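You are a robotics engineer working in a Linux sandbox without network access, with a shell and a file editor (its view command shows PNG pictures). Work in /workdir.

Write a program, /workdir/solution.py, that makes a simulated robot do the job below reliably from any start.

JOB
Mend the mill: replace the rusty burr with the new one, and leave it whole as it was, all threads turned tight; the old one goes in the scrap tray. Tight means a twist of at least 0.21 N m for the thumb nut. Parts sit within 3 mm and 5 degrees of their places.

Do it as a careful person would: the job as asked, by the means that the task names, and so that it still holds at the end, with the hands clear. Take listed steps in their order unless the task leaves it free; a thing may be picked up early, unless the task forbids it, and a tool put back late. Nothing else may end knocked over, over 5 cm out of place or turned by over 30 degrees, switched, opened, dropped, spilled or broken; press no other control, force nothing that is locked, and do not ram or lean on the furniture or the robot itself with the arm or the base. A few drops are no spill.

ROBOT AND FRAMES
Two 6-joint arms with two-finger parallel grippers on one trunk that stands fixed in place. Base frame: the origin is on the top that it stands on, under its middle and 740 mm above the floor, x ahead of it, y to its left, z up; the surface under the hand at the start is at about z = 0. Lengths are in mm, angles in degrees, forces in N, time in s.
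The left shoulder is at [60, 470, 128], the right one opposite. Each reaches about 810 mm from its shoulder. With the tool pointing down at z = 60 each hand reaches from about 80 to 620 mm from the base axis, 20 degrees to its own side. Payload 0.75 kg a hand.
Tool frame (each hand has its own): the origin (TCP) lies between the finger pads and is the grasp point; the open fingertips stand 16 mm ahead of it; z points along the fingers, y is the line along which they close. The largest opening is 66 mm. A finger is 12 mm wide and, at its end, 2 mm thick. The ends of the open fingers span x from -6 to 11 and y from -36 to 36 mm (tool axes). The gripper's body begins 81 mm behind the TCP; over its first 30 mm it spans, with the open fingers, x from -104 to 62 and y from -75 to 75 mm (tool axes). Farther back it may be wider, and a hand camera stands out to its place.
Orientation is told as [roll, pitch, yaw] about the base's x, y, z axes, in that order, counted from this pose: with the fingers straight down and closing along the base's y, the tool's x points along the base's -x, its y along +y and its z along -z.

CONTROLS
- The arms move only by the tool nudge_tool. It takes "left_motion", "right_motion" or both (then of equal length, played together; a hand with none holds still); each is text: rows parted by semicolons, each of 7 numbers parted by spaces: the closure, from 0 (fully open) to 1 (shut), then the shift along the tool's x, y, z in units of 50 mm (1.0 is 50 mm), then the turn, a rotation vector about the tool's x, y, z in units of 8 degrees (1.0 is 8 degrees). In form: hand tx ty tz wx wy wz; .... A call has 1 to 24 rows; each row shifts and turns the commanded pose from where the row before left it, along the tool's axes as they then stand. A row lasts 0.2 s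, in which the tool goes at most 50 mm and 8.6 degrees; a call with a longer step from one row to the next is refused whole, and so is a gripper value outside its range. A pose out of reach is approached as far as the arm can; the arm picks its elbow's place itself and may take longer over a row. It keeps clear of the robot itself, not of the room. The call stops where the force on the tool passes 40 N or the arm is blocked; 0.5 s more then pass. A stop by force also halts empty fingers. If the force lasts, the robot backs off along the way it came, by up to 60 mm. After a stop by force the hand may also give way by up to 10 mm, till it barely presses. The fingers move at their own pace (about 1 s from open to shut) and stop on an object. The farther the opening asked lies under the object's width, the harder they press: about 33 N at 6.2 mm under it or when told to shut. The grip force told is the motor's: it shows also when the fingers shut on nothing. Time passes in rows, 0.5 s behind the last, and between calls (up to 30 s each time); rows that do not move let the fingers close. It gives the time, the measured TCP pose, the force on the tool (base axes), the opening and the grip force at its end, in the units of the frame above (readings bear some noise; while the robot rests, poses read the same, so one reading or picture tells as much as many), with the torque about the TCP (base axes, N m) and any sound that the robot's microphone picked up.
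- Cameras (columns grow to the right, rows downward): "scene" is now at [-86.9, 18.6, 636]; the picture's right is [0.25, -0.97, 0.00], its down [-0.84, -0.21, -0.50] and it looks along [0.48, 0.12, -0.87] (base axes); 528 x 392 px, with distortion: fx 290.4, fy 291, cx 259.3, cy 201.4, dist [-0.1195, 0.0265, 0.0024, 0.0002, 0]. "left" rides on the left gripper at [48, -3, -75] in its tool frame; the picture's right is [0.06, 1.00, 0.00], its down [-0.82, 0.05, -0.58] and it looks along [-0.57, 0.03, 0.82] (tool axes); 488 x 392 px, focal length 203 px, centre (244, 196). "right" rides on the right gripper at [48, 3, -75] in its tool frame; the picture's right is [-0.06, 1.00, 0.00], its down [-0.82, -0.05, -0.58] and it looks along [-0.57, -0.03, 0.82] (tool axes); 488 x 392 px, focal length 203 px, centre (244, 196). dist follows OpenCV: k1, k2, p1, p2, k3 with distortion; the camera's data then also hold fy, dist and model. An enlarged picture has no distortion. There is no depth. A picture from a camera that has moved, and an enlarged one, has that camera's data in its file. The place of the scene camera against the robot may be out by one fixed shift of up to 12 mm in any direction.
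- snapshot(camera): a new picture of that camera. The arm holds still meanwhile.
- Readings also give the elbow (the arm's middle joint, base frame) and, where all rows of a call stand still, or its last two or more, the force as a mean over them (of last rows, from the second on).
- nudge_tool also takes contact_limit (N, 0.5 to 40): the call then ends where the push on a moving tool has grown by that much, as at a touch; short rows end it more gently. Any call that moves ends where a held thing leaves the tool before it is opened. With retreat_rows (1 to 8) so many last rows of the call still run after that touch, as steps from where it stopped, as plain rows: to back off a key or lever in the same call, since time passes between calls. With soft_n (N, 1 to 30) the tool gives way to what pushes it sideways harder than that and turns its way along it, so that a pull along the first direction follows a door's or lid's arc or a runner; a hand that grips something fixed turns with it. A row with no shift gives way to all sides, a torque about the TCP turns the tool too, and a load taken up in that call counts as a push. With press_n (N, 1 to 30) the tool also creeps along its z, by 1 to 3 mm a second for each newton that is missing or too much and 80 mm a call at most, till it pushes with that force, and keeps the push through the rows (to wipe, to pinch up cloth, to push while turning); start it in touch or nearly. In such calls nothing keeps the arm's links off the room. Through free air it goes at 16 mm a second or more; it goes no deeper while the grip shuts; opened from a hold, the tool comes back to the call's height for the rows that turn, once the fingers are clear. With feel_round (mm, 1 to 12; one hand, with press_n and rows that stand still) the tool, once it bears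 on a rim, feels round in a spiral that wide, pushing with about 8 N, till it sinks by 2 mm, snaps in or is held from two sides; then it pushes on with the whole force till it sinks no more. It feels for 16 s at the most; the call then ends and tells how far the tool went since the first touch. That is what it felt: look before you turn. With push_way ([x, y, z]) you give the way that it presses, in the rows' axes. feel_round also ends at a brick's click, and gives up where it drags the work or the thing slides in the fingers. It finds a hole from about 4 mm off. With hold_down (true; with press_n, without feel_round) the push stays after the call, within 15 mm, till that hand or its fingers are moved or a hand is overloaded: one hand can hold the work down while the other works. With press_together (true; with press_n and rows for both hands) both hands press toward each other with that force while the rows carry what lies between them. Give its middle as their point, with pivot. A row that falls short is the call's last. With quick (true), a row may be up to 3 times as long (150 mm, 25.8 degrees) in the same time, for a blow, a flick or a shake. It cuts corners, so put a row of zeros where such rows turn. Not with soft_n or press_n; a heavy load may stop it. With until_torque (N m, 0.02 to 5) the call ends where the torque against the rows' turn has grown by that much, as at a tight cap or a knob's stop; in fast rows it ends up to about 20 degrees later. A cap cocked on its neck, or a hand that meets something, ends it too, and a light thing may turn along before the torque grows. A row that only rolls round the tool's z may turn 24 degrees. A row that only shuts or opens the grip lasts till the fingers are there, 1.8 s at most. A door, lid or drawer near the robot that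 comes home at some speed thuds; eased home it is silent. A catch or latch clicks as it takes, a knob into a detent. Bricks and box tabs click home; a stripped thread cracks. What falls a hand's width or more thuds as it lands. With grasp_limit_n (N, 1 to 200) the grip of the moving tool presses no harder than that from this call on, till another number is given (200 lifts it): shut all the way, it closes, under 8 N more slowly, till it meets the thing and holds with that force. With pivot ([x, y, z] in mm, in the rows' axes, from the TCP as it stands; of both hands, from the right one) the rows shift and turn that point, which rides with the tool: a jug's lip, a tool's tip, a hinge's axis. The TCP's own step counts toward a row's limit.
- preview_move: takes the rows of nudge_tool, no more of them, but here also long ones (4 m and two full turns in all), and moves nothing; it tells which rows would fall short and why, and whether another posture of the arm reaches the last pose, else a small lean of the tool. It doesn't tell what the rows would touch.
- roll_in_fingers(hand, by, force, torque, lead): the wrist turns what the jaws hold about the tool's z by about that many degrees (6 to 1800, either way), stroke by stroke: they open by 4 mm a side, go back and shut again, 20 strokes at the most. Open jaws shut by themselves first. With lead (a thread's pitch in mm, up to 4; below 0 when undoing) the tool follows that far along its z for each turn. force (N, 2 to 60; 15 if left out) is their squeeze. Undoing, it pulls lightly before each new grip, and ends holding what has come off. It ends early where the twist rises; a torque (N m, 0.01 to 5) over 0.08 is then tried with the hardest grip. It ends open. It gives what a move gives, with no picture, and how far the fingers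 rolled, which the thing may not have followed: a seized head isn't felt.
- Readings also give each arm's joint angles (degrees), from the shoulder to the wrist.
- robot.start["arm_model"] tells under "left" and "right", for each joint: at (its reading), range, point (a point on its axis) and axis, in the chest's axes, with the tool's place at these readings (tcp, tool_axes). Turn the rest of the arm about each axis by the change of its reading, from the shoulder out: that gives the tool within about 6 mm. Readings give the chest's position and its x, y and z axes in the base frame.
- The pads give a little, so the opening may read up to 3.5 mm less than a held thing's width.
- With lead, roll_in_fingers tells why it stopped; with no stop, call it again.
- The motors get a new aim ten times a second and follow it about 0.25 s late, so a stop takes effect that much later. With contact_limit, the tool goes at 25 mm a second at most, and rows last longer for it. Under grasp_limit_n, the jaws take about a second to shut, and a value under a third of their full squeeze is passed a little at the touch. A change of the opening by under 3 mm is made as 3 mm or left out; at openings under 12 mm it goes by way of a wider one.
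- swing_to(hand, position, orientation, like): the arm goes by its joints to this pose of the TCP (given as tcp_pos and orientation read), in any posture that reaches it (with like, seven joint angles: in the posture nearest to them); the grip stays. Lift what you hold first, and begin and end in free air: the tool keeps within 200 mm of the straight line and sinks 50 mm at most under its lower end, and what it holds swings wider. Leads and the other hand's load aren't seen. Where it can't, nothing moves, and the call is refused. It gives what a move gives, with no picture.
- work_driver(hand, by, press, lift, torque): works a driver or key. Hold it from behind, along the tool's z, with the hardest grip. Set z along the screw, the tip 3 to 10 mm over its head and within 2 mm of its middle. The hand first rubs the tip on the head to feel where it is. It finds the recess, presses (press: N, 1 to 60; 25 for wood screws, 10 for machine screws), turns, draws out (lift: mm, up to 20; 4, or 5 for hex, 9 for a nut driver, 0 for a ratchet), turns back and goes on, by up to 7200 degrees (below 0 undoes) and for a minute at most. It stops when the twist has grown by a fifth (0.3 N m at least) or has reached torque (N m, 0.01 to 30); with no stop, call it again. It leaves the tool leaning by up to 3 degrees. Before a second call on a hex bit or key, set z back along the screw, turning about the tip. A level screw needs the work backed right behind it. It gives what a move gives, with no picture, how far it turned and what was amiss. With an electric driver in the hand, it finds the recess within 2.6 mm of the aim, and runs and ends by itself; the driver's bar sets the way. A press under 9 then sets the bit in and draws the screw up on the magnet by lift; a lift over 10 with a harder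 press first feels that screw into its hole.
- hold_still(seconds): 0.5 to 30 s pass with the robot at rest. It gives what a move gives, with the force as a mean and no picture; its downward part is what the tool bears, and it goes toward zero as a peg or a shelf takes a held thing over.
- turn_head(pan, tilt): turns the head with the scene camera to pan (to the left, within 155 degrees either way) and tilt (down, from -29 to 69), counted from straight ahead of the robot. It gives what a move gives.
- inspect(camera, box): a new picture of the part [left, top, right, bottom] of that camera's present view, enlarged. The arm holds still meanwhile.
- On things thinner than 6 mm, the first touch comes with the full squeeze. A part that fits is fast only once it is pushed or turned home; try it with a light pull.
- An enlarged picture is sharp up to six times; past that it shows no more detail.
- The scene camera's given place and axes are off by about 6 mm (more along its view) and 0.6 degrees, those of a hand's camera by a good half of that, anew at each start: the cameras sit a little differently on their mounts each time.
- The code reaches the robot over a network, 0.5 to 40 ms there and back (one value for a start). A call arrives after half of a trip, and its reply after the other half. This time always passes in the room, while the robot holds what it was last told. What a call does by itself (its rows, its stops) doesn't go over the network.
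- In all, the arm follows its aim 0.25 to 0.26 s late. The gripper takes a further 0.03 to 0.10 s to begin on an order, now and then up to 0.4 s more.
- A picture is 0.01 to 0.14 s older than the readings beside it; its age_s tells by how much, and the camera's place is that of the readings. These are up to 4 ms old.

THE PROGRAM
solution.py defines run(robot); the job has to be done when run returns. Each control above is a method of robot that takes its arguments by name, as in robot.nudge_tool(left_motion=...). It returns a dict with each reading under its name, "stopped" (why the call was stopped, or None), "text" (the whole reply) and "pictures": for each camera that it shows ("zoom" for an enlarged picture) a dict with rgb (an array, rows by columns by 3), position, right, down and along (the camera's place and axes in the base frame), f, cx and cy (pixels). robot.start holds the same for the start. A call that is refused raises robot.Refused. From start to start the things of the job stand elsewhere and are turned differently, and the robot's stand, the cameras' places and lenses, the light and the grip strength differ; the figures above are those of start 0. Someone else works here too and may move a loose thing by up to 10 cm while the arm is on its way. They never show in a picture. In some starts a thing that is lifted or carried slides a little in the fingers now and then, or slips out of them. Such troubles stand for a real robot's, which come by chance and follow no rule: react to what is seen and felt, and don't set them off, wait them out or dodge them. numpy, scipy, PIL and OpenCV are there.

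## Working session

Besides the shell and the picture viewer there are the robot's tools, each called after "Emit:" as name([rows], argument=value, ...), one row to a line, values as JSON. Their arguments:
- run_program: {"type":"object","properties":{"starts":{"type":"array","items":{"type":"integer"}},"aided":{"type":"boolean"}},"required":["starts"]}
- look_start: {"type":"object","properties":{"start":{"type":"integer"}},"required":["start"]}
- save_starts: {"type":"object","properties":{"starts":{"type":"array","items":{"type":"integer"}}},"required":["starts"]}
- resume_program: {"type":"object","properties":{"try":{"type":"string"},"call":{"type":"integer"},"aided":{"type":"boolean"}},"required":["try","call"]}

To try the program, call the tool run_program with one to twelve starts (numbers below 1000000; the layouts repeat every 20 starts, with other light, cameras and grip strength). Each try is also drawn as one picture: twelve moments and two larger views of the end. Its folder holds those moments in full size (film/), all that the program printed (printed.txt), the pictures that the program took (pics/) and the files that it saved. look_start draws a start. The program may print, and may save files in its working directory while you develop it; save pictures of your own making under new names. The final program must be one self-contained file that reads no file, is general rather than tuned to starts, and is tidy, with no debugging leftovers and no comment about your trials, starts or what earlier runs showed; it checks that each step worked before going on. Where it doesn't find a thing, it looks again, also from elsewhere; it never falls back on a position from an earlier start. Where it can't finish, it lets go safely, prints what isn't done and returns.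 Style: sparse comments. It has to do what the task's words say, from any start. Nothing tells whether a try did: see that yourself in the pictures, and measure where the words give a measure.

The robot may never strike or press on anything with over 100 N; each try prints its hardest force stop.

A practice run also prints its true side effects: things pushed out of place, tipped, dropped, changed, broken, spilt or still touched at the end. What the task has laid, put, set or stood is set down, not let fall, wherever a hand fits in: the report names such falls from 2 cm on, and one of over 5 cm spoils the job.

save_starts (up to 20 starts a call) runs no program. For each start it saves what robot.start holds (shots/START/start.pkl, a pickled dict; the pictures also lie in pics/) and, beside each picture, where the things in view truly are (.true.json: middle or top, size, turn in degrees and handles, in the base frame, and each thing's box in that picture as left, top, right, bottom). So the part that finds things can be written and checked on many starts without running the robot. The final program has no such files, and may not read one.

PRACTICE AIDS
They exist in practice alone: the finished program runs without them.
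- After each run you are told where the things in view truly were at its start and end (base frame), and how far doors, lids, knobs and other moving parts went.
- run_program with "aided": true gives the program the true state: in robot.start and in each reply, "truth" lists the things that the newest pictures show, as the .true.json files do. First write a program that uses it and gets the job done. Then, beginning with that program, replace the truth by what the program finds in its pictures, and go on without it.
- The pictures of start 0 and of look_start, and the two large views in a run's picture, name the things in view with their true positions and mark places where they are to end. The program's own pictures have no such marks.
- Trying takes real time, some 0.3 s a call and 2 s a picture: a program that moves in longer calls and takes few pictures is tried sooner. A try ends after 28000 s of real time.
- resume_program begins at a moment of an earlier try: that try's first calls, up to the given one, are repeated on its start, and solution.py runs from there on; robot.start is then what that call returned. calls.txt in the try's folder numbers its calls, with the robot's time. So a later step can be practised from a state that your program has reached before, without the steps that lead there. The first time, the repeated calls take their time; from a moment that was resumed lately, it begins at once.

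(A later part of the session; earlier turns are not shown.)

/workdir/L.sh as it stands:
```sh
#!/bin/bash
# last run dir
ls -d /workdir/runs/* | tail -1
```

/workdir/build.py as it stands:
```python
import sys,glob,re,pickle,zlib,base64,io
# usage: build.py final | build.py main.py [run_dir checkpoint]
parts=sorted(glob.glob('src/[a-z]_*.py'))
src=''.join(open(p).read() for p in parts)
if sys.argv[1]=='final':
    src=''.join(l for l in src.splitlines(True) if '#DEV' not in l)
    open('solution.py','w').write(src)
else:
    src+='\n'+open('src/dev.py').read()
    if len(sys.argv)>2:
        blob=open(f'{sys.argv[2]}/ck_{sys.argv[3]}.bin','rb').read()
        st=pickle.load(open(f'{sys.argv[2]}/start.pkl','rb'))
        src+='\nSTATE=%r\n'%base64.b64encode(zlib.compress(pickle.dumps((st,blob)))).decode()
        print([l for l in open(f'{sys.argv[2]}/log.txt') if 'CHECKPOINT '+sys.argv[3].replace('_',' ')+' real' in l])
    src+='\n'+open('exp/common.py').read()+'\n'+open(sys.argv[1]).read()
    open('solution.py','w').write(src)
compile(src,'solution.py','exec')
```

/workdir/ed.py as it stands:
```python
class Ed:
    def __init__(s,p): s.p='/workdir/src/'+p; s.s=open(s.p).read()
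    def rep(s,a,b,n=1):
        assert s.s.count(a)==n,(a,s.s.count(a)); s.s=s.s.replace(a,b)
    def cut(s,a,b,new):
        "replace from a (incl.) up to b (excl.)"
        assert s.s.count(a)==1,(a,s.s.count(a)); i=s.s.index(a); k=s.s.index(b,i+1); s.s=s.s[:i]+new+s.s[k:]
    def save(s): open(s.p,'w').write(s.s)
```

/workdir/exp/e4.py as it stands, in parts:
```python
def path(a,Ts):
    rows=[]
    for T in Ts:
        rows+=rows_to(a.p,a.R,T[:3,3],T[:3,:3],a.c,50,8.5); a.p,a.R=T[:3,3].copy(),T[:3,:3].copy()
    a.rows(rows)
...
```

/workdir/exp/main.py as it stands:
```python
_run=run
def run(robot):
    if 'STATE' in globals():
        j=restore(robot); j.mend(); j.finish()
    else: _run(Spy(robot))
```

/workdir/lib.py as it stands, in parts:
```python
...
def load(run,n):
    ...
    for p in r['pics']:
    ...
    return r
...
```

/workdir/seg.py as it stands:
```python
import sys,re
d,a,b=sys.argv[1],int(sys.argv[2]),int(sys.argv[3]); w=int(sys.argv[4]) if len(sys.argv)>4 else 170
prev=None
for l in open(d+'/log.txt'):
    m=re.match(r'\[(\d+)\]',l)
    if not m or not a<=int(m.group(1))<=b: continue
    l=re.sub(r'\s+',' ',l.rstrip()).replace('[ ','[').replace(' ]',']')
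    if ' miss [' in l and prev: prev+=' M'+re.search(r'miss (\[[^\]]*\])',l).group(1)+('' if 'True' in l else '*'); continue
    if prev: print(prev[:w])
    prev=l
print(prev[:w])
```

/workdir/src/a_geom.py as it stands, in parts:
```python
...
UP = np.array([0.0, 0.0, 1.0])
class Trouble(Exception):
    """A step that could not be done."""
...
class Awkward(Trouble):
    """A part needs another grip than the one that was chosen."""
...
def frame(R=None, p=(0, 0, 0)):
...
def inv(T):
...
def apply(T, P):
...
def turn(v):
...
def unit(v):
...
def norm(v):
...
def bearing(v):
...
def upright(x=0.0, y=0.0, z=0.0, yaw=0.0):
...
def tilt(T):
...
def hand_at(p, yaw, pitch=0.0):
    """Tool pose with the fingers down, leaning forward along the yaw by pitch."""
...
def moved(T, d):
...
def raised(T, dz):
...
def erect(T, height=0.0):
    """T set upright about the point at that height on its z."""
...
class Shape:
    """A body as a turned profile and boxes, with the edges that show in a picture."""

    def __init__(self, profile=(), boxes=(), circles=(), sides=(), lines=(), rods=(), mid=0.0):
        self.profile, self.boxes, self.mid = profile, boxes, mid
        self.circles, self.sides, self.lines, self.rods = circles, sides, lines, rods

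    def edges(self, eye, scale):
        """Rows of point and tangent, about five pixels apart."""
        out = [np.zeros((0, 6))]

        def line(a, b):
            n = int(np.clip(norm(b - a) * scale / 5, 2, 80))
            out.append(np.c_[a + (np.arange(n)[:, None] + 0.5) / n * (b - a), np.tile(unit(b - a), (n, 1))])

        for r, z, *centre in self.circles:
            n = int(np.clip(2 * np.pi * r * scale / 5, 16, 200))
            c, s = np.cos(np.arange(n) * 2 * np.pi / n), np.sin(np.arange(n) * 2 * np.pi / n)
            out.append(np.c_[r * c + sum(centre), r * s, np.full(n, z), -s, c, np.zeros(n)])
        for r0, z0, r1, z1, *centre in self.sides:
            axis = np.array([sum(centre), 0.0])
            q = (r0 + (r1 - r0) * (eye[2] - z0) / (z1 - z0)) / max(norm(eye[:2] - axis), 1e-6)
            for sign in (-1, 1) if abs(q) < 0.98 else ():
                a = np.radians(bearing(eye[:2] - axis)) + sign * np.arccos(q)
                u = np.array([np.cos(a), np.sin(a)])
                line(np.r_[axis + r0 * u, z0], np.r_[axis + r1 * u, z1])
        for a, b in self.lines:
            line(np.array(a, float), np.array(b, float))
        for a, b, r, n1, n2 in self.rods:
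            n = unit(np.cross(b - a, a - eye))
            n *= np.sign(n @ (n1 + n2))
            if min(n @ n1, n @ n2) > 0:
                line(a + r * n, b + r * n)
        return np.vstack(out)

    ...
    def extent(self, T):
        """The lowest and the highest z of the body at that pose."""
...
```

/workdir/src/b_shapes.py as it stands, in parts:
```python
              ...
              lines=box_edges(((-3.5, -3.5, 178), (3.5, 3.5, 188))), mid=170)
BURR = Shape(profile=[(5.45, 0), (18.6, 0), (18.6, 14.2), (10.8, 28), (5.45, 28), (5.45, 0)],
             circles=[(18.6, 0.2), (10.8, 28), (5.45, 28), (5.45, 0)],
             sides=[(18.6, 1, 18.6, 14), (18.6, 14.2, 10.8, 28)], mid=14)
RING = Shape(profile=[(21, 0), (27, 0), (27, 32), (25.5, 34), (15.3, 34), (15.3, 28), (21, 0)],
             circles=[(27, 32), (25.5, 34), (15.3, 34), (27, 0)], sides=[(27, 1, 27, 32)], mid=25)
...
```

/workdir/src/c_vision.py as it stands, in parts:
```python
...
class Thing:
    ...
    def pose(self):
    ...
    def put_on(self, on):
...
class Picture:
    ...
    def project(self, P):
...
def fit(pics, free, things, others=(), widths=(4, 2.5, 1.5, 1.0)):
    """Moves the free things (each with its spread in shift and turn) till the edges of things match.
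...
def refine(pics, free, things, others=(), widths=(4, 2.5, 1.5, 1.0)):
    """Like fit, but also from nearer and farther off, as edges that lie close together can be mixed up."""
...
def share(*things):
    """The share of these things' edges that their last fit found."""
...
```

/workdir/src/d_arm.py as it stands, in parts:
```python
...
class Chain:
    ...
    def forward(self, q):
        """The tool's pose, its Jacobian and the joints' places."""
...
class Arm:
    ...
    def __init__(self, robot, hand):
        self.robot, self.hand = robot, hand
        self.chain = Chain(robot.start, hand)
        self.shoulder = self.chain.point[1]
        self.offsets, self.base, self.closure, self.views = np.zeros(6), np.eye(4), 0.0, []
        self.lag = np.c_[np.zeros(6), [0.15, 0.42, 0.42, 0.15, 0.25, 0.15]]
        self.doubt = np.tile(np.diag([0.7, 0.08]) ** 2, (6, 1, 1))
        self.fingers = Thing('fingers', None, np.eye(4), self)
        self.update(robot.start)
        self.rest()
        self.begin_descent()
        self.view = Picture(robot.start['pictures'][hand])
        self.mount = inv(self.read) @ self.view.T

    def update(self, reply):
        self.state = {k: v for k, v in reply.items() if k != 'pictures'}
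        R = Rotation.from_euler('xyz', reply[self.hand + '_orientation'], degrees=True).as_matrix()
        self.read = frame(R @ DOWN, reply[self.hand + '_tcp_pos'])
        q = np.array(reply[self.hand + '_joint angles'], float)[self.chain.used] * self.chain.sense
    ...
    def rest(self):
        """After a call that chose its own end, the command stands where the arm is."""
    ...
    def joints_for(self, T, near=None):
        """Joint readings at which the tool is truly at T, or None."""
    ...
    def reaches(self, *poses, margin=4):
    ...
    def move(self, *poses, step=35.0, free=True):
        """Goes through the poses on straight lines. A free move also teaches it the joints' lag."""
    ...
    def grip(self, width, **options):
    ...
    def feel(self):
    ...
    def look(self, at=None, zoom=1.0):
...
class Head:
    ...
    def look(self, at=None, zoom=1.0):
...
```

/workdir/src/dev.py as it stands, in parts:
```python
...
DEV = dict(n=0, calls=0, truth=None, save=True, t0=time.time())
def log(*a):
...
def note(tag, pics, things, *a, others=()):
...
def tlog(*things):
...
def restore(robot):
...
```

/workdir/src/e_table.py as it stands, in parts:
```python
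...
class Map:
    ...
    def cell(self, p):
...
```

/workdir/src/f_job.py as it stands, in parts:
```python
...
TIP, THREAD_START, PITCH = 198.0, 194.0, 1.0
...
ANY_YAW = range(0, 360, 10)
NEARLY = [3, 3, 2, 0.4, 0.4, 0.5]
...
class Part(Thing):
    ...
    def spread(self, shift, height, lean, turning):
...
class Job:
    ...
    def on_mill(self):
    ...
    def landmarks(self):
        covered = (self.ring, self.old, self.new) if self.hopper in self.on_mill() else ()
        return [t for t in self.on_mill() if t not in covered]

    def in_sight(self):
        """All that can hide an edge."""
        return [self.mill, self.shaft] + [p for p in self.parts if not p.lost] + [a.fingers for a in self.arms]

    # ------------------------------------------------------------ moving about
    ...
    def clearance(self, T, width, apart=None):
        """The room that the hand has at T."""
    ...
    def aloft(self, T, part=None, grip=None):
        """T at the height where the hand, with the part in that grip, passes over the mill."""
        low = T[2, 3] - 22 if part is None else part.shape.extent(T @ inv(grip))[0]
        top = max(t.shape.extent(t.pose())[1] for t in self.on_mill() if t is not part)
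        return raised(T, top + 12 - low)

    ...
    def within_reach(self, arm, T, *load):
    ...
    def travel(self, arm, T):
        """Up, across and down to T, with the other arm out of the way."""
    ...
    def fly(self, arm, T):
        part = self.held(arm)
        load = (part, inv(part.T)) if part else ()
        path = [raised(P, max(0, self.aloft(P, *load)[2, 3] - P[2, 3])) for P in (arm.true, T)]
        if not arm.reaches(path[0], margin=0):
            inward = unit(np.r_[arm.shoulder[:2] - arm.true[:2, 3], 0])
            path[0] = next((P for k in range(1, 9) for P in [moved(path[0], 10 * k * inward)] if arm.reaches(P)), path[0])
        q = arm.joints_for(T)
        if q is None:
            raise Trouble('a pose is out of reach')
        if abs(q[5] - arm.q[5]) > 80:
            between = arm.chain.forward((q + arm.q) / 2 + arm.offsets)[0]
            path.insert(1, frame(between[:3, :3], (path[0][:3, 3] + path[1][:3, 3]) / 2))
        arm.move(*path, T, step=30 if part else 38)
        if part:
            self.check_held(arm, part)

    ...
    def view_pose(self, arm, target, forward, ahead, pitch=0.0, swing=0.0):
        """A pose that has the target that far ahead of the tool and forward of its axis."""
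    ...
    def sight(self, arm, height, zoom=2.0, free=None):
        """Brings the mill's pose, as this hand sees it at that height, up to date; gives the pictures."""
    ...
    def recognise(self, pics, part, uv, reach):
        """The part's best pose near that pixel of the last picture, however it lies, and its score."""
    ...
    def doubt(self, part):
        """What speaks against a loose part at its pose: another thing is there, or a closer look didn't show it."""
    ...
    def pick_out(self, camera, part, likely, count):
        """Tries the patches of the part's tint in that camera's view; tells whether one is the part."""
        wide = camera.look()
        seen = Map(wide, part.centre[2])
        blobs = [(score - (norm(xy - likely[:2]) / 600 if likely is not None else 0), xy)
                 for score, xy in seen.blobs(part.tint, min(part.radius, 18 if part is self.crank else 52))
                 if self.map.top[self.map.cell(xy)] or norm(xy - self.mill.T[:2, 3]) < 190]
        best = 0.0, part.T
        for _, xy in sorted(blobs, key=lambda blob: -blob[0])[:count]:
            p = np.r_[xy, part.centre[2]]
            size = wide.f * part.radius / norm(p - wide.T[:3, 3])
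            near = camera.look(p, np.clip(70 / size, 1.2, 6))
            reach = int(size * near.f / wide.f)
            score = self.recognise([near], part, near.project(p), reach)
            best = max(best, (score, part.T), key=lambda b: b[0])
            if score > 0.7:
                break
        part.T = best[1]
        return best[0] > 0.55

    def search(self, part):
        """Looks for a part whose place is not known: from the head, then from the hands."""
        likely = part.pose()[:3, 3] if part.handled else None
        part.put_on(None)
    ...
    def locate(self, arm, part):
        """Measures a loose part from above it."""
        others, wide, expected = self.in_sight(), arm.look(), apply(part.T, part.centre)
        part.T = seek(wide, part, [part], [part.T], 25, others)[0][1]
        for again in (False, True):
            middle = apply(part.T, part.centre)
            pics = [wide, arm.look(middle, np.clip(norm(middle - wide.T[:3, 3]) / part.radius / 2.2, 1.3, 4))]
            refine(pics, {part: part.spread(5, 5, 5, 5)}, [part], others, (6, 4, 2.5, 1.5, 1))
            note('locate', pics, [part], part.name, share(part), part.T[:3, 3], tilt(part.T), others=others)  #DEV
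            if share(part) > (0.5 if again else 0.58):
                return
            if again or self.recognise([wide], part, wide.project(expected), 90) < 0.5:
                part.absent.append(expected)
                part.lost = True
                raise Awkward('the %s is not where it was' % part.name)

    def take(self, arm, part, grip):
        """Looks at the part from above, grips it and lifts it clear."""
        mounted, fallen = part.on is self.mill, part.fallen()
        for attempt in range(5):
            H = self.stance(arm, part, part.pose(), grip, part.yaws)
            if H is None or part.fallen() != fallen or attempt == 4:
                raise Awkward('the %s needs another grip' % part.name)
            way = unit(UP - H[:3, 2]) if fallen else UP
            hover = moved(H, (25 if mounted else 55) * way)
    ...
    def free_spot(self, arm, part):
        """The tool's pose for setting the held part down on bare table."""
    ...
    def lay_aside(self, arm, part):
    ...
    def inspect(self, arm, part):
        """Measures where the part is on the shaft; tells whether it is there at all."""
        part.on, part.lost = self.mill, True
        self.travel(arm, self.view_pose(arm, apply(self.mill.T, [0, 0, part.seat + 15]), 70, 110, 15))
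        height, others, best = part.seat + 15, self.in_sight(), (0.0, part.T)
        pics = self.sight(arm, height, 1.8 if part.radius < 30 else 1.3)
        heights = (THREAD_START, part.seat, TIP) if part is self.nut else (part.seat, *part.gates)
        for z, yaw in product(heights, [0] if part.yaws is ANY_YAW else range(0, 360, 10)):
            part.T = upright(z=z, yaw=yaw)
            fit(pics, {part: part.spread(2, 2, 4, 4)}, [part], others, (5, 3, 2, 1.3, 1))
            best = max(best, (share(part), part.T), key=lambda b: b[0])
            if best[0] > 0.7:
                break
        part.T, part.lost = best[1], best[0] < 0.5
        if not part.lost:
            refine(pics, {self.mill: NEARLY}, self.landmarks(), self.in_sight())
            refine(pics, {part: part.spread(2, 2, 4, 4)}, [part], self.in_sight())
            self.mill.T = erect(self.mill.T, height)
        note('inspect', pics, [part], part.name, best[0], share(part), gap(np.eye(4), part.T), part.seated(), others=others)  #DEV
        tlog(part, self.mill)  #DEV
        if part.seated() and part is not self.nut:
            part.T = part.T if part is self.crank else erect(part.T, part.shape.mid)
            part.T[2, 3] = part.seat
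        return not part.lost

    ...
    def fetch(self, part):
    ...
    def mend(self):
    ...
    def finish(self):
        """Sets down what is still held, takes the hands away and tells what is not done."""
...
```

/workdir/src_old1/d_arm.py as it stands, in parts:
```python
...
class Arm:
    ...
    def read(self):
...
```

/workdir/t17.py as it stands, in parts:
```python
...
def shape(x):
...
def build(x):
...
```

View /workdir/pics/m.png

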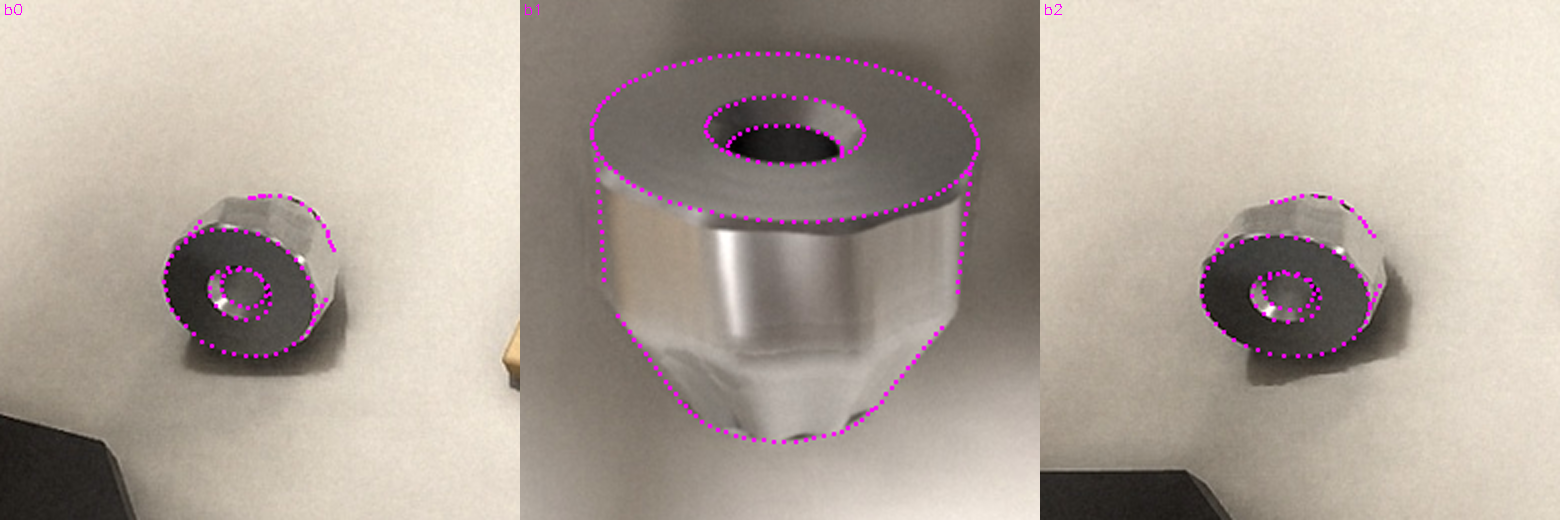

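```bash
cd /workdir && cp -r src src_old4 && cat > /tmp/e1.py <<'E'
from ed import Ed
e=Ed('a_geom.py')
e.rep('''lines=(), rods=(), mid=0.0):
        self.profile, self.boxes, self.mid = profile, boxes, mid
        self.circles, self.sides, self.lines, self.rods = circles, sides, lines, rods
''','''lines=(), rods=(), mid=0.0, from_below=()):
        self.profile, self.boxes, self.mid = profile, boxes, mid
        self.circles, self.sides, self.lines, self.rods = circles, sides, lines, rods
        self.from_below = from_below or circles
''')
e.rep("for r, z, *centre in self.circles:","for r, z, *centre in self.circles if eye[2] > 0 else self.from_below:")
e.save()
e=Ed('b_shapes.py')
e.cut("BURR = Shape(","RING = Shape",'''BURR = Shape(profile=[(7.4, 0), (18.6, 0), (18.6, 14.2), (10.8, 28), (5.45, 28), (5.45, 2.1), (7.4, 0)],
             circles=[(18.6, 0.2), (10.8, 28), (5.45, 28)], from_below=[(17.9, 0), (7.4, 0), (5.45, 2.1), (10.8, 28)],
             sides=[(18.3, 1, 18.3, 14), (18.5, 14.2, 10.8, 28)], mid=14)
''')
e.save()
e=Ed('f_job.py')
e.rep("if self.hopper in self.on_mill() else ()","if self.hopper.on is self.mill else ()")
e.rep('''        return [self.mill, self.shaft] + [p for p in self.parts if not p.lost] + [a.fingers for a in self.arms]
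''','''        parts = [p for p in self.parts if not p.lost or p.on is self.mill]
        return [self.mill, self.shaft] + parts + [arm.fingers for arm in self.arms]
''')
e.cut("        for again in (False, True):\n            middle","    def take(",'''        best = 0.0, part.T
        for again in (False, True):
            if again and (best[0] > 0.58 or self.recognise([wide], part, wide.project(expected), 90) < 0.45):
                break
            middle = apply(part.T, part.centre)
            pics = [wide, arm.look(middle, np.clip(norm(middle - wide.T[:3, 3]) / part.radius / 2.5, 1.3, 4))]
            refine(pics, {part: part.spread(5, 5, 5, 5)}, [part], others, (6, 4, 2.5, 1.5, 1))
            note('locate', pics, [part], part.name, share(part), part.T[:3, 3], tilt(part.T), others=others)  #DEV
            best = max(best, (share(part), part.T), key=lambda b: b[0])
        part.T = best[1]
        if best[0] < 0.43:
            part.absent.append(expected)
            part.lost = True
            raise Awkward('the %s is not where it was' % part.name)

''')
e.cut("        part.on, part.lost = self.mill, True\n","        note('inspect'",'''        part.on, part.T, part.lost, arm.closure = self.mill, upright(z=part.seat), True, 0.0
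        self.travel(arm, self.view_pose(arm, apply(self.mill.T, [0, 0, part.seat + 15]), 70, 110, 15))
        height, others, best = part.seat + 15, self.in_sight(), (0.0, part.T)
        pics = self.sight(arm, height, 1.8 if part.radius < 30 else 1.3)
        heights = (THREAD_START, part.seat, TIP) if part is self.nut else (part.seat, *part.gates)
        for z, yaw in product(heights, [0] if part.yaws is ANY_YAW else range(0, 360, 10)):
            part.T = upright(z=z, yaw=yaw)
            fit(pics, {part: part.spread(1.5, 1.5, 4, 4)}, [part], others, (5, 3, 2, 1.3, 1))
            best = max(best, (share(part), part.T), key=lambda b: b[0])
            if best[0] > 0.7:
                break
        part.T, part.lost = best[1], best[0] < 0.5
        if not part.lost:
            refine(pics, {self.mill: NEARLY}, self.landmarks(), self.in_sight())
            fit(pics, {part: part.spread(1, 1, 4, 4)}, [part], self.in_sight())
            self.mill.T = erect(self.mill.T, height)
''')
e.save()
E
PYTHONPATH=. python3 /tmp/e1.py && python3 build.py exp/main.py runs/031_start4 step402; grep CHECKP runs/031_start4/log.txt | head -20 | tr '\n' ' '; cat exp/common.py | head -40
```

```text
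['[402] CHECKPOINT step402 real 720\n']
[0] CHECKPOINT step0 real 0 [5] CHECKPOINT step5 real 7 [80] CHECKPOINT step80 real 154 [88] CHECKPOINT step88 real 164 [103] CHECKPOINT step103 real 190 [121] CHECKPOINT step121 real 214 [135] CHECKPOINT step135 real 237 [152] CHECKPOINT step152 real 258 [166] CHECKPOINT step166 real 300 [188] CHECKPOINT step188 real 338 [201] CHECKPOINT step201 real 376 [224] CHECKPOINT step224 real 411 [237] CHECKPOINT step237 real 432 [263] CHECKPOINT step263 real 476 [309] CHECKPOINT step309 real 545 [322] CHECKPOINT step322 real 566 [357] CHECKPOINT step357 real 627 [370] CHECKPOINT step370 real 645 [402] CHECKPOINT step402 real 720 [420] CHECKPOINT step420 real 746 
```

```bash
cd /workdir && cat > /tmp/e1.py <<'E'
from ed import Ed
e=Ed('f_job.py')
e.rep("top = max(t.shape.extent(t.pose())[1] for t in self.on_mill() if t is not part)","top = max(t.shape.extent(t.pose())[1] for t in (self.shaft, *self.parts) if t.on is self.mill and t is not part)")
e.save()
E
PYTHONPATH=. python3 /tmp/e1.py
cat > exp/drop_t.py <<'E'
def run(robot):
    j=restore(robot); rng=np.random.default_rng(SEED)
    todo=list(PLAN); state=dict(part=None,n=0)
    def step():
        part=state['part']
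        held=[p for p in j.parts if p.on in j.arms]; lost=[p for p in j.parts if p.lost]
        j.part=None; state['n']+=1
        if state['n']>14:
            log('RESULT gave up',part.name); state['part']=None; state['n']=0
            if part.lost: j.parts.remove(part)
            todo[:]=[t for t in todo if t[0]!=part.name]
            return True
        if held:
            p=held[0]; arm=p.on
            if p.balked or not todo or todo[0][0]!=p.name:
                j.part=p
                if not p.balked: log('RESULT ok',p.name,state['n']); state['part']=None; state['n']=0
                j.lay_aside(arm,p); return True
            if part is p and state['n']>2: log('RESULT ok',p.name,state['n'])
            _,pitch,roll,h=todo.pop(0)
            p.lean=0
            H=j.free_spot(arm,p); place=(H@p.T)[:3,3]
            j.travel(arm,raised(H,130))
            T=hand_at(place+[0,0,h],bearing(-H[:3,0]),pitch)@frame(turn([roll,0,0]))
            try: arm.move(raised(T,60),T,step=25)
            except Trouble as t: log('no',t)
            p.put_on(None); arm.grip(66); arm.feel(); p.lost=True
            arm.move(raised(arm.true,60))
            log('DROPPED',p.name,pitch,roll,h); state['part']=p; state['n']=0
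        elif lost: j.search(lost[0]); tlog(lost[0])
        elif part is not None: j.fetch(part)
        elif todo: state['part']=next(p for p in j.parts if p.name==todo[0][0]); state['n']=0
        else: return False
        return True
    j.step=None; del j.step; Job.step=lambda s: step()
    j.mend(); j.finish()
E
cat > mkdrop.sh <<'E'
#!/bin/bash
# mkdrop.sh run step "PLAN"
(echo "SEED=1; PLAN=$3"; cat exp/drop_t.py) > exp/drop.py; python3 build.py exp/drop.py $1 $2
E
chmod +x mkdrop.sh; ./mkdrop.sh runs/031_start4 step237 "[('new burr',-45,0,90),('new burr',-40,20,130),('new burr',-55,0,70),('new burr',0,45,110)]"; grep -n "step237" -A6 runs/031_start4/log.txt | cut -c1-150 | head
```

```text
['[237] CHECKPOINT step237 real 432\n']
404:[237] CHECKPOINT step237 real 432
405-[238]    . r 369.10 [ 293.76 -474.01  297.3 ] [-2.6  0.8 -1.7] F [-4.7  0.9 -4.8] tw -0.01 w 50.60 0.10
406-[238]    miss [ 3.66 -3.91 -2.7  -0.47  0.8  -1.12] lag [ 0.39  0.42  0.26 -1.25 -0.41  1.58  0.14  0.61  0.42  0.12  0.19  0.12] True
407-[239]    . l 372.40 [301.1 469.6 323.4] [ -0.1   0.3 -45.2] F [ 5.1 -0.4  3.4] tw -0.05 w 65.90 0.00
408-[239]    miss [ 0.8  -0.8  -1.7   0.14  0.28 -0.2 ] lag [0.   0.   0.   0.   0.   0.   0.15 0.42 0.42 0.15 0.25 0.15] True
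409-[240] NOTE 23 mount 0.90 [ 48.77  -3.04 -75.54]
410-[241]    . l 376.30 [290.1 471.  301.4] [-0.3 -0.3  0.2] F [ 5.3 -0.3  5. ] tw 0.05 w 65.90 0.10
```

Emit:
resume_program(try="031_start4", call=237, aided=true)

```text
start 4: the program ran to its end; ended at 445 s after 45 calls; force stops 0; side effects: mill box is still touched; picture: runs/032_start4/film.png
truly, at the start (base frame, mm): coffee mill middle [208.0, -21.0, 99.0], turned -67.0 degrees; new burr middle [292.0, 152.0, 23.0], turned 14.0 degrees; ring burr middle [208.0, -21.0, 110.0], turned -67.0 degrees; bean hopper middle [208.0, -21.0, 145.0], turned -67.0 degrees; mill crank middle [224.0, -60.0, 196.0], turned -67.0 degrees; thumb nut middle [208.0, -21.0, 196.0], turned -67.0 degrees; rusty burr middle [208.0, -21.0, 111.0], turned -67.0 degrees; mill scrap top [340.0, -211.0, 4.0], turned -71.0 degrees; scrap tray middle [340.0, -211.0, 12.0], turned -71.0 degrees; coffee mill leaflet middle [556.0, -159.0, 133.0], turned -96.0 degrees; spare part board middle [295.0, 170.0, 5.0], turned -90.0 degrees
truly, at the end (base frame, mm): coffee mill middle [221.0, -13.0, 106.0], turned -69.0 degrees; new burr middle [64.0, 25.0, 14.0], turned -47.0 degrees; ring burr middle [28.0, -252.0, 17.0], turned -39.0 degrees; bean hopper middle [312.0, -398.0, 26.0], turned -117.0 degrees; mill crank middle [149.0, -237.0, 18.0], turned 80.0 degrees; thumb nut middle [44.0, -178.0, 8.0], turned -123.0 degrees; rusty burr middle [339.0, -209.0, 18.0], turned -109.0 degrees; mill scrap top [340.0, -211.0, 4.0], turned -71.0 degrees; spare part board middle [295.0, 170.0, 5.0], turned -90.0 degrees; small yellow t-shirt middle [348.0, -611.0, 32.0], its own corners (two of the hem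, then the upper outer ends) [[269.0, -615.0, 1.0], [341.0, -607.0, 1.0], [397.0, -709.0, 1.0], [293.0, -534.0, 1.0]], the middle of its top edge [432.0, -634.0, 5.0], 21% lying open; scrap tray middle [340.0, -211.0, 12.0], turned -71.0 degrees
the left arm did not get there
the left arm did not get there
the left arm did not get there
Not done: the new burr is not in its place; the ring burr is not in its place; the hopper is not in its place; the crank is not in its place; the thumb nut is not in its place; the thumb nut is not tight
```

```bash
cd /workdir && python3 seg.py runs/032_start4 270 290 200
```

```text
[270] . l 425.80 [54.08 142.99 115.18] [5. 47.3 -93.6] F [-0.4 -1.6 2.1] tw -0.01 w 36.60 32.90
[271] . l 426.70 [55.41 142. 100.89] [4.3 46.4 -94.3] F [0.9 -0.3 13.4] tw 0.11 w 36.60 33.20 left hand out of reach, approached as far as the arm can: row 2 (row 2: the arm would meet the robot's bod
[272] . l 428.00 [55.2 142.09 100.7] [4.1 46.4 -94.4] F [1.4 -0.4 13.8] tw 0.09 w 65.80 0.10
[273] . l 429.00 [55.2 142.09 100.7] [4.1 46.4 -94.4] F [0.8 0.2 14.8] tw 0.07 w 65.80 0.10
[274] . l 430.40 [55.01 143.77 154.41] [5. 47.7 -93.5] F [-0.1 -0.5 -5.6] tw 0.06 w 65.80 0.10 M[-0.19 1.68 -6.29 1.28 -0.59 -0.12]
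[274] DROPPED new burr -45 0 90
[274] CHECKPOINT step274 real 419
[275] . l 431.40 [55.41 144.06 167.49] [5. 47.8 -93.5] F [0. -0.7 -4.7] tw 0.05 w 65.80 0.00 left hand out of reach, approached as far as the arm can: row 2 (row 2: joint 5 at its end (1 is at the sho
[276] . l 434.30 [151.53 109.45 162.97] [15. 36.1 -63.7] F [-2.7 10.3 -1.] tw 0.04 w 65.80 0.10 M[-138.57 -360.45 -137.03 28.83 25.58 -70.8]
[276] TROUBLE Trouble the left arm did not get there None
[276] TRUTH rusty burr [339.0, -209.0, 18.0] -109.00 0 mill [208.0, -21.0, 99.0]
[276] TRUTH new burr [64.0, 25.0, 14.0] -47.00 0 mill [208.0, -21.0, 99.0]
[276] TRUTH ring burr [28.0, -252.0, 17.0] -39.00 0 mill [208.0, -21.0, 99.0]
[276] TRUTH hopper [312.0, -398.0, 26.0] -117.00 0 mill [208.0, -21.0, 99.0]
[276] TRUTH crank [149.0, -237.0, 18.0] 80.00 0 mill [208.0, -21.0, 99.0]
[276] TRUTH thumb nut [44.0, -178.0, 8.0] -123.00 0 mill [208.0, -21.0, 99.0]
[276] TRUTH mill [208.0, -21.0, 99.0] -67.00 0 mill [208.0, -21.0, 99.0]
[276] CHECKPOINT step276 real 422
[277] . l 435.70 [29.22 129.59 139.69] [8.1 46. -89.3] F [1.1 -14.1 3.] tw -0.25 w 65.80 0.10 left hand out of reach, approached as far as the arm can: row 4 (row 4: the arm would meet the robot's bod
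[278] . l 438.60 [167.14 123.29 156.74] [12.3 33.8 -63.5] F [-11.3 7.1 0.9] tw 0.59 w 65.80 0.10 M[-122.96 -346.61 -143.26 25.16 24.71 -69.71]
[278] TROUBLE Trouble the left arm did not get there None
[278] TRUTH rusty burr [339.0, -209.0, 18.0] -109.00 0 mill [222.0, -12.0, 107.0]
[278] TRUTH new burr [64.0, 25.0, 14.0] -47.00 0 mill [222.0, -12.0, 107.0]
[278] TRUTH ring burr [28.0, -252.0, 17.0] -39.00 0 mill [222.0, -12.0, 107.0]
[278] TRUTH hopper [312.0, -398.0, 26.0] -117.00 0 mill [222.0, -12.0, 107.0]
[278] TRUTH crank [149.0, -237.0, 18.0] 80.00 0 mill [222.0, -12.0, 107.0]
[278] TRUTH thumb nut [44.0, -178.0, 8.0] -123.00 0 mill [222.0, -12.0, 107.0]
[278] TRUTH mill [222.0, -12.0, 107.0] -69.00 8 mill [222.0, -12.0, 107.0]
[279] . r 439.80 [295.56 -474.63 299.69] [-2.7 0.6 -1.8] F [0.9 -1.3 -0.1] tw -0.06 w 64.50 0.10
[280] . l 440.70 [168.26 123.29 156.95] [12.3 33.7 -63.4] F [-9.5 6.2 -0.2] tw 0.59 w 65.80 0.10
[281] . l 442.20 [36.31 139.44 122.17] [6.7 45.5 -88.2] F [2.3 5.2 3.1] tw -0.23 w 65.80 0.10 left hand out of reach, approached as far as the arm can: row 5 (row 5: the arm would meet the robot's bod
[282] . l 445.20 [159.19 133.08 131.86] [11.9 35. -64.5] F [-12.1 6.9 0.9] tw 0.77 w 65.80 0.00 M[-130.91 -336.82 -168.14 25.63 25.88 -70.35]
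```

View /workdir/runs/032_start4/film.png

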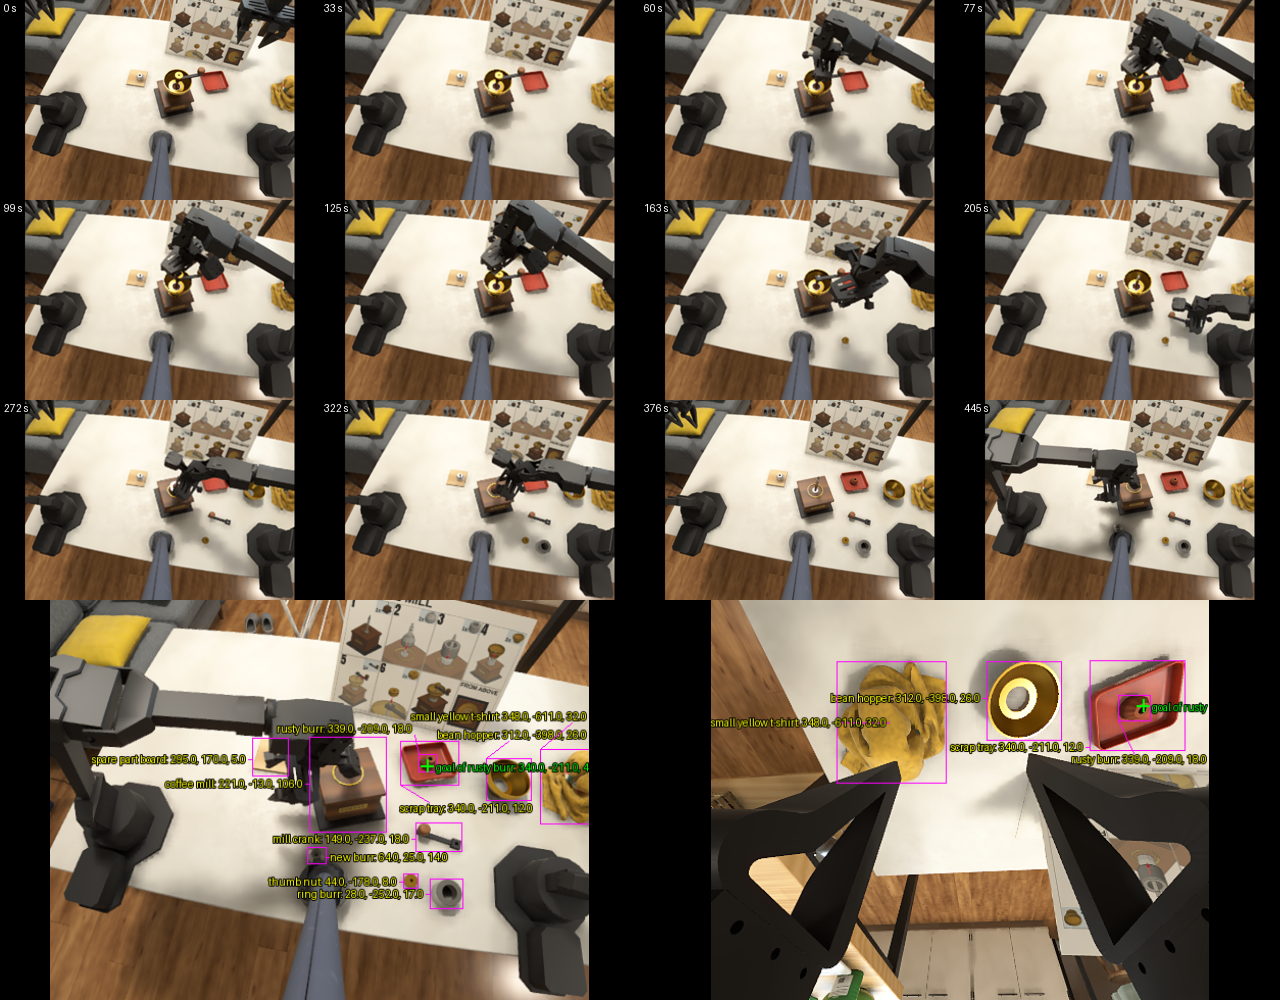

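```bash
cd /workdir && grep -h "out of reach, appr" runs/032_start4/log.txt | sed 's/.*\(left hand out\)/\1/' | head -5; echo; grep -l "out of reach, appr" runs/*/log.txt; grep -h "out of reach, appr" runs/03[01]*/log.txt | sed 's/.*hand out/out/' | cut -c1-200 | sort | uniq -c | sort -rn | head; sed -n '270,277p' runs/032_start4/calls.txt | cut -c1-400; python3 - <<'E'
import pickle
s=pickle.load(open('/workdir/runs/031_start4/start.pkl','rb'))
print(s['arm_model']['left']['range'], s['arm_model']['right']['range'])
E
```

```text
left hand out of reach, approached as far as the arm can: row 2 (row 2: the arm would meet the robot's body; short by 9.0 mm and 0.0 degrees)
left hand out of reach, approached as far as the arm can: row 2 (row 2: joint 5 at its end (1 is at the shoulder); short by 25.0 mm and 0.0 degrees)
left hand out of reach, approached as far as the arm can: row 4 (row 4: the arm would meet the robot's body; short by 29.0 mm and 6.0 degrees)
left hand out of reach, approached as far as the arm can: row 5 (row 5: the arm would meet the robot's body; short by 26.0 mm and 6.0 degrees)

runs/023_start1/log.txt
runs/032_start4/log.txt
270 425.8 s nudge_tool
271 426.7 s nudge_tool
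272 428.0 s nudge_tool
273 429.0 s hold_still
274 430.4 s nudge_tool
275 431.4 s nudge_tool
276 434.3 s nudge_tool
277 435.7 s nudge_tool
[[-175.0, 175.0], [-104.0, 70.0], [0.0, 0.0], [2.0, 178.0], [-175.0, 175.0], [-105.0, 126.0], [-175.0, 175.0]] [[-175.0, 175.0], [-104.0, 70.0], [0.0, 0.0], [2.0, 178.0], [-175.0, 175.0], [-105.0, 126.0], [-175.0, 175.0]]
```

```bash
cd /workdir && cat > /tmp/e1.py <<'E'
from ed import Ed
e=Ed('d_arm.py')
e.rep('''                self.rest()
                return False
        return True
''','''                self.rest()
                return False
            if 'out of reach' in self.state['text']:
                self.rest()
                self.aim = self.chain.forward(self.q + self.lag[:, 0])[0]
                self.doubt[:, 0, 0] += 0.5 ** 2
                raise Trouble('the %s arm fell short' % self.hand)
        return True
''')
e.save()
e=Ed('f_job.py')
e.cut("        if not arm.reaches(path[0], margin=0):","        q = arm.joints_for(T)",'''        ease = np.r_[80 * unit(np.r_[arm.shoulder[:2] - arm.true[:2, 3], 0]), 50 * np.cross(UP, arm.true[:3, 2])]
        eased = [moved(path[0], ease * k * way) for k in np.arange(9) / 8 for way in np.repeat(np.eye(2), 3, 1)]
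        path[0] = next((P for P in eased if arm.reaches(P, margin=0)), path[0])
''')
e.save()
E
PYTHONPATH=. python3 /tmp/e1.py
python3 - <<'E'
s=open('/workdir/exp/drop_t.py').read()
a=s.index("            _,pitch,roll,h="); b=s.index("            p.put_on(None)")
s=s[:a]+'''            _,lean,h=todo.pop(0)
            p.lean=0; best=None
            for k in range(3000):
                xy=rng.uniform([120,-450],[420,450])
                room=min([j.map.room[j.map.cell(xy)]]+[norm(xy-apply(o.pose(),o.centre)[:2])-o.radius for o in j.parts if o.on is None and o is not p])
                if room<max(50,110-k/20): continue
                R=turn([0,0,rng.uniform(0,360)])@turn([0,lean,0])@turn([0,0,rng.uniform(0,360)])
                T=frame(R,np.r_[xy,h]-R@p.centre)@inv(p.T)
                if j.clearance(T,66,p)>15 and tilt(T)>100 and j.within_reach(arm,T,p,inv(p.T)): best=T; break
            if best is None: log('no pose'); return True
            j.travel(arm,best)
'''+s[b:]
s=s.replace("log('DROPPED',p.name,pitch,roll,h)","log('DROPPED',p.name,lean,h)")
open('/workdir/exp/drop_t.py','w').write(s)
E
python3 - <<'E'
import sys; sys.path.insert(0,'/workdir')
from lib import *
for p in (40,-40):
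    T=hand_at([300,0,100],20,p); print(180-tilt(T),180-tilt(moved(T,np.r_[0,0,0,50*np.cross(UP,T[:3,2])])))
E
./mkdrop.sh runs/031_start4 step237 "[('new burr',85,50),('new burr',70,110),('new burr',100,90),('new burr',60,160)]"
```

```text
40.0 7.860619515673022
40.0 7.860619515673022
['[237] CHECKPOINT step237 real 432\n']
```

Emit:
resume_program(try="031_start4", call=237, aided=true)

```text
start 4: the program ran to its end; ended at 839 s after 281 calls; force stops 1, the hardest at 42 N; side effects: none; picture: runs/033_start4/film.png
truly, at the start (base frame, mm): coffee mill middle [208.0, -21.0, 99.0], turned -67.0 degrees; new burr middle [292.0, 152.0, 23.0], turned 14.0 degrees; ring burr middle [208.0, -21.0, 110.0], turned -67.0 degrees; bean hopper middle [208.0, -21.0, 145.0], turned -67.0 degrees; mill crank middle [224.0, -60.0, 196.0], turned -67.0 degrees; thumb nut middle [208.0, -21.0, 196.0], turned -67.0 degrees; rusty burr middle [208.0, -21.0, 111.0], turned -67.0 degrees; mill scrap top [340.0, -211.0, 4.0], turned -71.0 degrees; scrap tray middle [340.0, -211.0, 12.0], turned -71.0 degrees; coffee mill leaflet middle [556.0, -159.0, 133.0], turned -96.0 degrees; spare part board middle [295.0, 170.0, 5.0], turned -90.0 degrees
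truly, at the end (base frame, mm): coffee mill middle [208.0, -21.0, 99.0], turned -67.0 degrees; new burr middle [119.0, -210.0, 14.0], turned 69.0 degrees; ring burr middle [28.0, -252.0, 17.0], turned -39.0 degrees; bean hopper middle [312.0, -398.0, 26.0], turned -117.0 degrees; mill crank middle [149.0, -234.0, 18.0], turned 79.0 degrees; thumb nut middle [44.0, -178.0, 8.0], turned -123.0 degrees; rusty burr middle [348.0, -206.0, 18.0], turned -109.0 degrees; mill scrap top [351.0, -208.0, 4.0], turned -71.0 degrees; small yellow t-shirt middle [348.0, -611.0, 32.0], its own corners (two of the hem, then the upper outer ends) [[269.0, -615.0, 1.0], [341.0, -607.0, 1.0], [397.0, -709.0, 1.0], [293.0, -534.0, 1.0]], the middle of its top edge [432.0, -634.0, 5.0], 21% lying open; scrap tray middle [351.0, -208.0, 12.0], turned -71.0 degrees; spare part board middle [295.0, 170.0, 5.0], turned -90.0 degrees
the new burr needs another grip
the new burr needs another grip
the new burr is out of reach
stopped in row 5 (right hand): the force on the tool passed its limit at 42 N (the readings are from after the stop); the commanded pose is now the measured one
the new burr needs another grip
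the new burr needs another grip
the new burr is not where it was
the fingers missed the new burr
the fingers missed the new burr
Not done: the new burr is not in its place; the ring burr is not in its place; the hopper is not in its place; the crank is not in its place; the thumb nut is not in its place; the thumb nut is not tight
```

```bash
cd /workdir && cat > U.sh <<'E'
#!/bin/bash
# short log without noise
d=${1:-$(./L.sh)}; grep -v '    \. \|   miss \|CHECKP\|leaflet\|NOTE [0-9]* mill \|learn\|mount' $d/log.txt | awk '/TROUBLE/{t=1;print;next} t&&/TRUTH/{next} {t=0;print}' | sed 's/\s\+/ /g; s/\[ /[/g; s/ \]/]/g; s/ mill \[.*//; s/\[(0.*//' | cut -c1-${2:-130}
E
chmod +x U.sh; ./U.sh | sed -n '/DROPPED/,$p' | head -120
```

```text
[271] DROPPED new burr 85 50
[277] NOTE 31 recognise new burr 0.78 [104.85 254.91 27.68] 116.92 
[277] TRUTH new burr [122.0, 246.0, 16.0] -72.00 117
[280] NOTE 32 locate new burr 0.54 [105.8 257.16 22.5] 116.97
[280] NOTE 33 recognise new burr 0.50 [119.55 257.47 34.06] 149.19 
[281] NOTE 34 locate new burr 0.36 [120.53 257.44 37.82] 145.03
[281] TROUBLE Awkward the new burr needs another grip new burr
[286] NOTE 35 locate new burr 0.57 [106.47 256.72 22.1] 115.84
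[286] NOTE 36 recognise new burr 0.45 [107.11 249.66 24.66] 121.04 
[287] NOTE 37 locate new burr 0.44 [107.01 252.69 23.5] 117.06
[292] TRUTH new burr [122.0, 247.0, 16.0] -72.00 117
[299] held new burr 0.60 [-0.59 0.1 0.35 0.07 -2.47 -0.24] at [-6.66 0.1 7.97]
[307] down new burr [36.59 136.92 17.67] 89.75
[309] TRUTH new burr [30.0, 117.0, 18.0] 130.00 90
[312] NOTE 38 locate new burr 0.69 [37.67 136.13 17.89] 89.56
[319] TRUTH new burr [30.0, 117.0, 18.0] 130.00 90
[324] held new burr 0.69 [0.36 -0.18 -0.54 0.01 0.19 0.13] at [-5.98 -0.18 9.58]
[331] down new burr [429.05 163.49 18.45] 90.36
[333] TRUTH new burr [422.0, 144.0, 18.0] 110.00 90
[338] NOTE 39 locate new burr 0.62 [431.32 158.35 18.2] 89.68
[343] TRUTH new burr [422.0, 144.0, 18.0] 111.00 90
[348] held new burr 0.73 [-0.1 -0.03 0.2 -0.18 -0.71 0.26] at [10.13 -0.03 15.77]
[355] down new burr [58.22 144.57 5.31] 13.54
[357] TRUTH new burr [58.0, 130.0, 14.0] 59.00 0
[364] NOTE 40 locate new burr 0.76 [54.92 138.81 -0.39] 0.36
[369] TRUTH new burr [58.0, 130.0, 14.0] 58.00 0
[370] RESULT ok new burr 10
[375] DROPPED new burr 70 110
[381] NOTE 42 recognise new burr 0.40 [127.28 -234.66 19.12] 65.88 
[382] NOTE 43 recognise new burr 0.47 [245.42 -352.42 18.2] 49.50 
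[383] NOTE 44 recognise new burr 0.49 [265.41 -381.32 29.02] 129.30 
[384] NOTE 45 recognise new burr 0.70 [299.93 -243.81 24.59] 114.89 
[384] TRUTH new burr [119.0, -210.0, 14.0] 69.00 0
[387] NOTE 46 locate new burr 0.41 [291.59 -230.83 30.54] 119.09
[387] NOTE 47 recognise new burr 0.81 [266.65 -204.35 20.09] 66.15 
[388] NOTE 48 locate new burr 0.58 [265.88 -206.33 24.14] 65.75
[393] NOTE 49 locate new burr 0.43 [258.8 -228.26 27.04] 73.81
[393] NOTE 50 recognise new burr 0.64 [266.79 -237.14 23.97] 72.05 
[394] NOTE 51 locate new burr 0.63 [267.4 -235.87 23.53] 72.64
[397] NOTE 52 locate new burr 0.51 [259.12 -220.77 23.7] 74.92
[397] NOTE 53 recognise new burr 0.38 [328.93 -205.26 11.66] 10.53 
[400] NOTE 54 locate new burr 0.37 [262.93 -217.84 17.72] 75.01
[400] NOTE 55 recognise new burr 0.56 [289.59 -220.19 21.38] 83.89 
[401] NOTE 56 locate new burr 0.49 [291.04 -220.74 18.05] 83.93
[401] TROUBLE Awkward the new burr needs another grip new burr
[401] TROUBLE Awkward the new burr is out of reach new burr
[408] NOTE 58 recognise new burr 0.39 [127.09 -234.71 19.28] 65.91 
[409] NOTE 59 recognise new burr 0.69 [299.49 -243.58 25.4] 114.91 
[410] NOTE 60 recognise new burr 0.49 [280.24 -208.85 25.66] 113.60 
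[411] NOTE 61 recognise new burr 0.50 [269.8 -375.81 29.12] 129.66 
[411] TRUTH new burr [119.0, -210.0, 14.0] 69.00 0
[414] NOTE 62 locate new burr 0.68 [299.06 -241.32 26.5] 120.86
[419] TROUBLE Trouble stopped in row 5 (right hand): the force on the tool passed its limit at 42 N (the readings are from after t
[426] NOTE 64 recognise new burr 0.55 [129.81 -240.22 20.85] 67.30 
[427] NOTE 65 recognise new burr 0.47 [286.45 -203.85 25.96] 115.22 
[428] NOTE 66 recognise new burr 0.70 [306.14 -240.24 24.51] 115.70 
[429] NOTE 67 recognise new burr 0.48 [247.57 -351.07 16.84] 49.45 
[429] TRUTH new burr [119.0, -210.0, 14.0] 69.00 0
[432] NOTE 68 locate new burr 0.45 [311.06 -232.2 26.77] 118.61
[432] NOTE 69 recognise new burr 0.71 [358.27 -253.77 26.44] 124.93 
[433] NOTE 70 locate new burr 0.41 [357.74 -254.26 25.84] 123.45
[436] NOTE 71 locate new burr 0.57 [313.75 -241.75 27.7] 120.88
[436] NOTE 72 recognise new burr 0.60 [349.96 -244.05 22.84] 92.99 
[437] NOTE 73 locate new burr 0.42 [350.43 -244.48 22.1] 96.18
[440] NOTE 74 locate new burr 0.39 [312.49 -241.47 28.55] 122.01
[440] NOTE 75 recognise new burr 0.63 [348.04 -246. 22.56] 93.86 
[441] NOTE 76 locate new burr 0.45 [347.61 -246.37 23.01] 95.39
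[445] NOTE 77 locate new burr 0.46 [362.04 -238.49 21.44] 101.94
[445] NOTE 78 recognise new burr 0.49 [338.71 -201.77 6.81] 12.95 
[446] NOTE 79 locate new burr 0.65 [338.88 -201.55 6.66] 12.66
[446] TROUBLE Awkward the new burr needs another grip new burr
[450] NOTE 80 locate new burr 0.53 [337.68 -202.38 10.47] 5.71
[450] NOTE 81 recognise new burr 0.77 [393.47 -173.8 17.61] 44.90 
[451] NOTE 82 locate new burr 0.84 [390.12 -176.25 21.56] 44.81
[451] TROUBLE Awkward the new burr needs another grip new burr
[456] NOTE 83 locate new burr 0.20 [375.36 -159.42 24.27] 48.83
[456] NOTE 84 recognise new burr 0.58 [314.34 -175.18 19.95] 69.57 
[457] NOTE 85 locate new burr 0.41 [313. -174.86 18.14] 67.90
[457] TROUBLE Awkward the new burr is not where it was new burr
[464] NOTE 87 recognise new burr 0.55 [130.04 -240.58 20.12] 67.56 
[465] NOTE 88 recognise new burr 0.48 [286.9 -203.99 25.4] 115.78 
[466] NOTE 89 recognise new burr 0.70 [306. -240.59 24.97] 115.67 
[467] NOTE 90 recognise new burr 0.41 [187.95 -8.19 101.61] 2.81 
[467] TRUTH new burr [119.0, -210.0, 14.0] 69.00 0
[470] NOTE 91 locate new burr 0.69 [302.39 -237.25 30.1] 121.68
[473] NOTE 92 locate new burr 0.54 [293.41 -225.86 34.74] 126.76
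[473] NOTE 93 recognise new burr 0.63 [352.11 -245.17 24.78] 91.59 
[474] NOTE 94 locate new burr 0.53 [356.99 -242.61 19.08] 94.05
[477] NOTE 95 locate new burr 0.73 [291.32 -225.87 35.99] 130.01
[481] TRUTH new burr [119.0, -210.0, 14.0] 69.00 0
[481] TROUBLE Slip the fingers missed the new burr new burr
[488] NOTE 97 recognise new burr 0.40 [127. -235.13 19.47] 65.53 
[489] NOTE 98 recognise new burr 0.47 [286.38 -203.99 26.18] 114.85 
[490] NOTE 99 recognise new burr 0.68 [306.03 -241.99 25.9] 115.57 
[491] NOTE 100 recognise new burr 0.46 [247.49 -352.63 15.94] 49.81 
[491] TRUTH new burr [119.0, -210.0, 14.0] 69.00 0
[494] NOTE 101 locate new burr 0.48 [301.79 -237.46 30.26] 119.03
[494] NOTE 102 recognise new burr 0.58 [402.24 -266.57 32.87] 149.51 
[495] NOTE 103 locate new burr 0.39 [401.29 -267.04 33.7] 151.65
[501] TRUTH new burr [119.0, -210.0, 14.0] 69.00 0
[501] TROUBLE Slip the fingers missed the new burr new burr
[508] NOTE 105 recognise new burr 0.39 [127.2 -234.81 19.14] 65.82 
[509] NOTE 106 recognise new burr 0.48 [291.01 -203.9 25.05] 116.30 
[510] NOTE 107 recognise new burr 0.38 [303.96 -230.49 24.31] 107.82 
[511] NOTE 108 recognise new burr 0.46 [246.62 -352.96 16.69] 49.99 
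[514] NOTE 109 recognise new burr 0.56 [127.03 -239.25 20.31] 65.66 
[515] NOTE 110 recognise new burr 0.68 [304.77 -236.43 26.24] 115.69 
[516] NOTE 111 recognise new burr 0.51 [286.49 -203.96 26.12] 116.75 
[516] TRUTH new burr [119.0, -210.0, 14.0] 69.00 0
[516] RESULT gave up new burr
```

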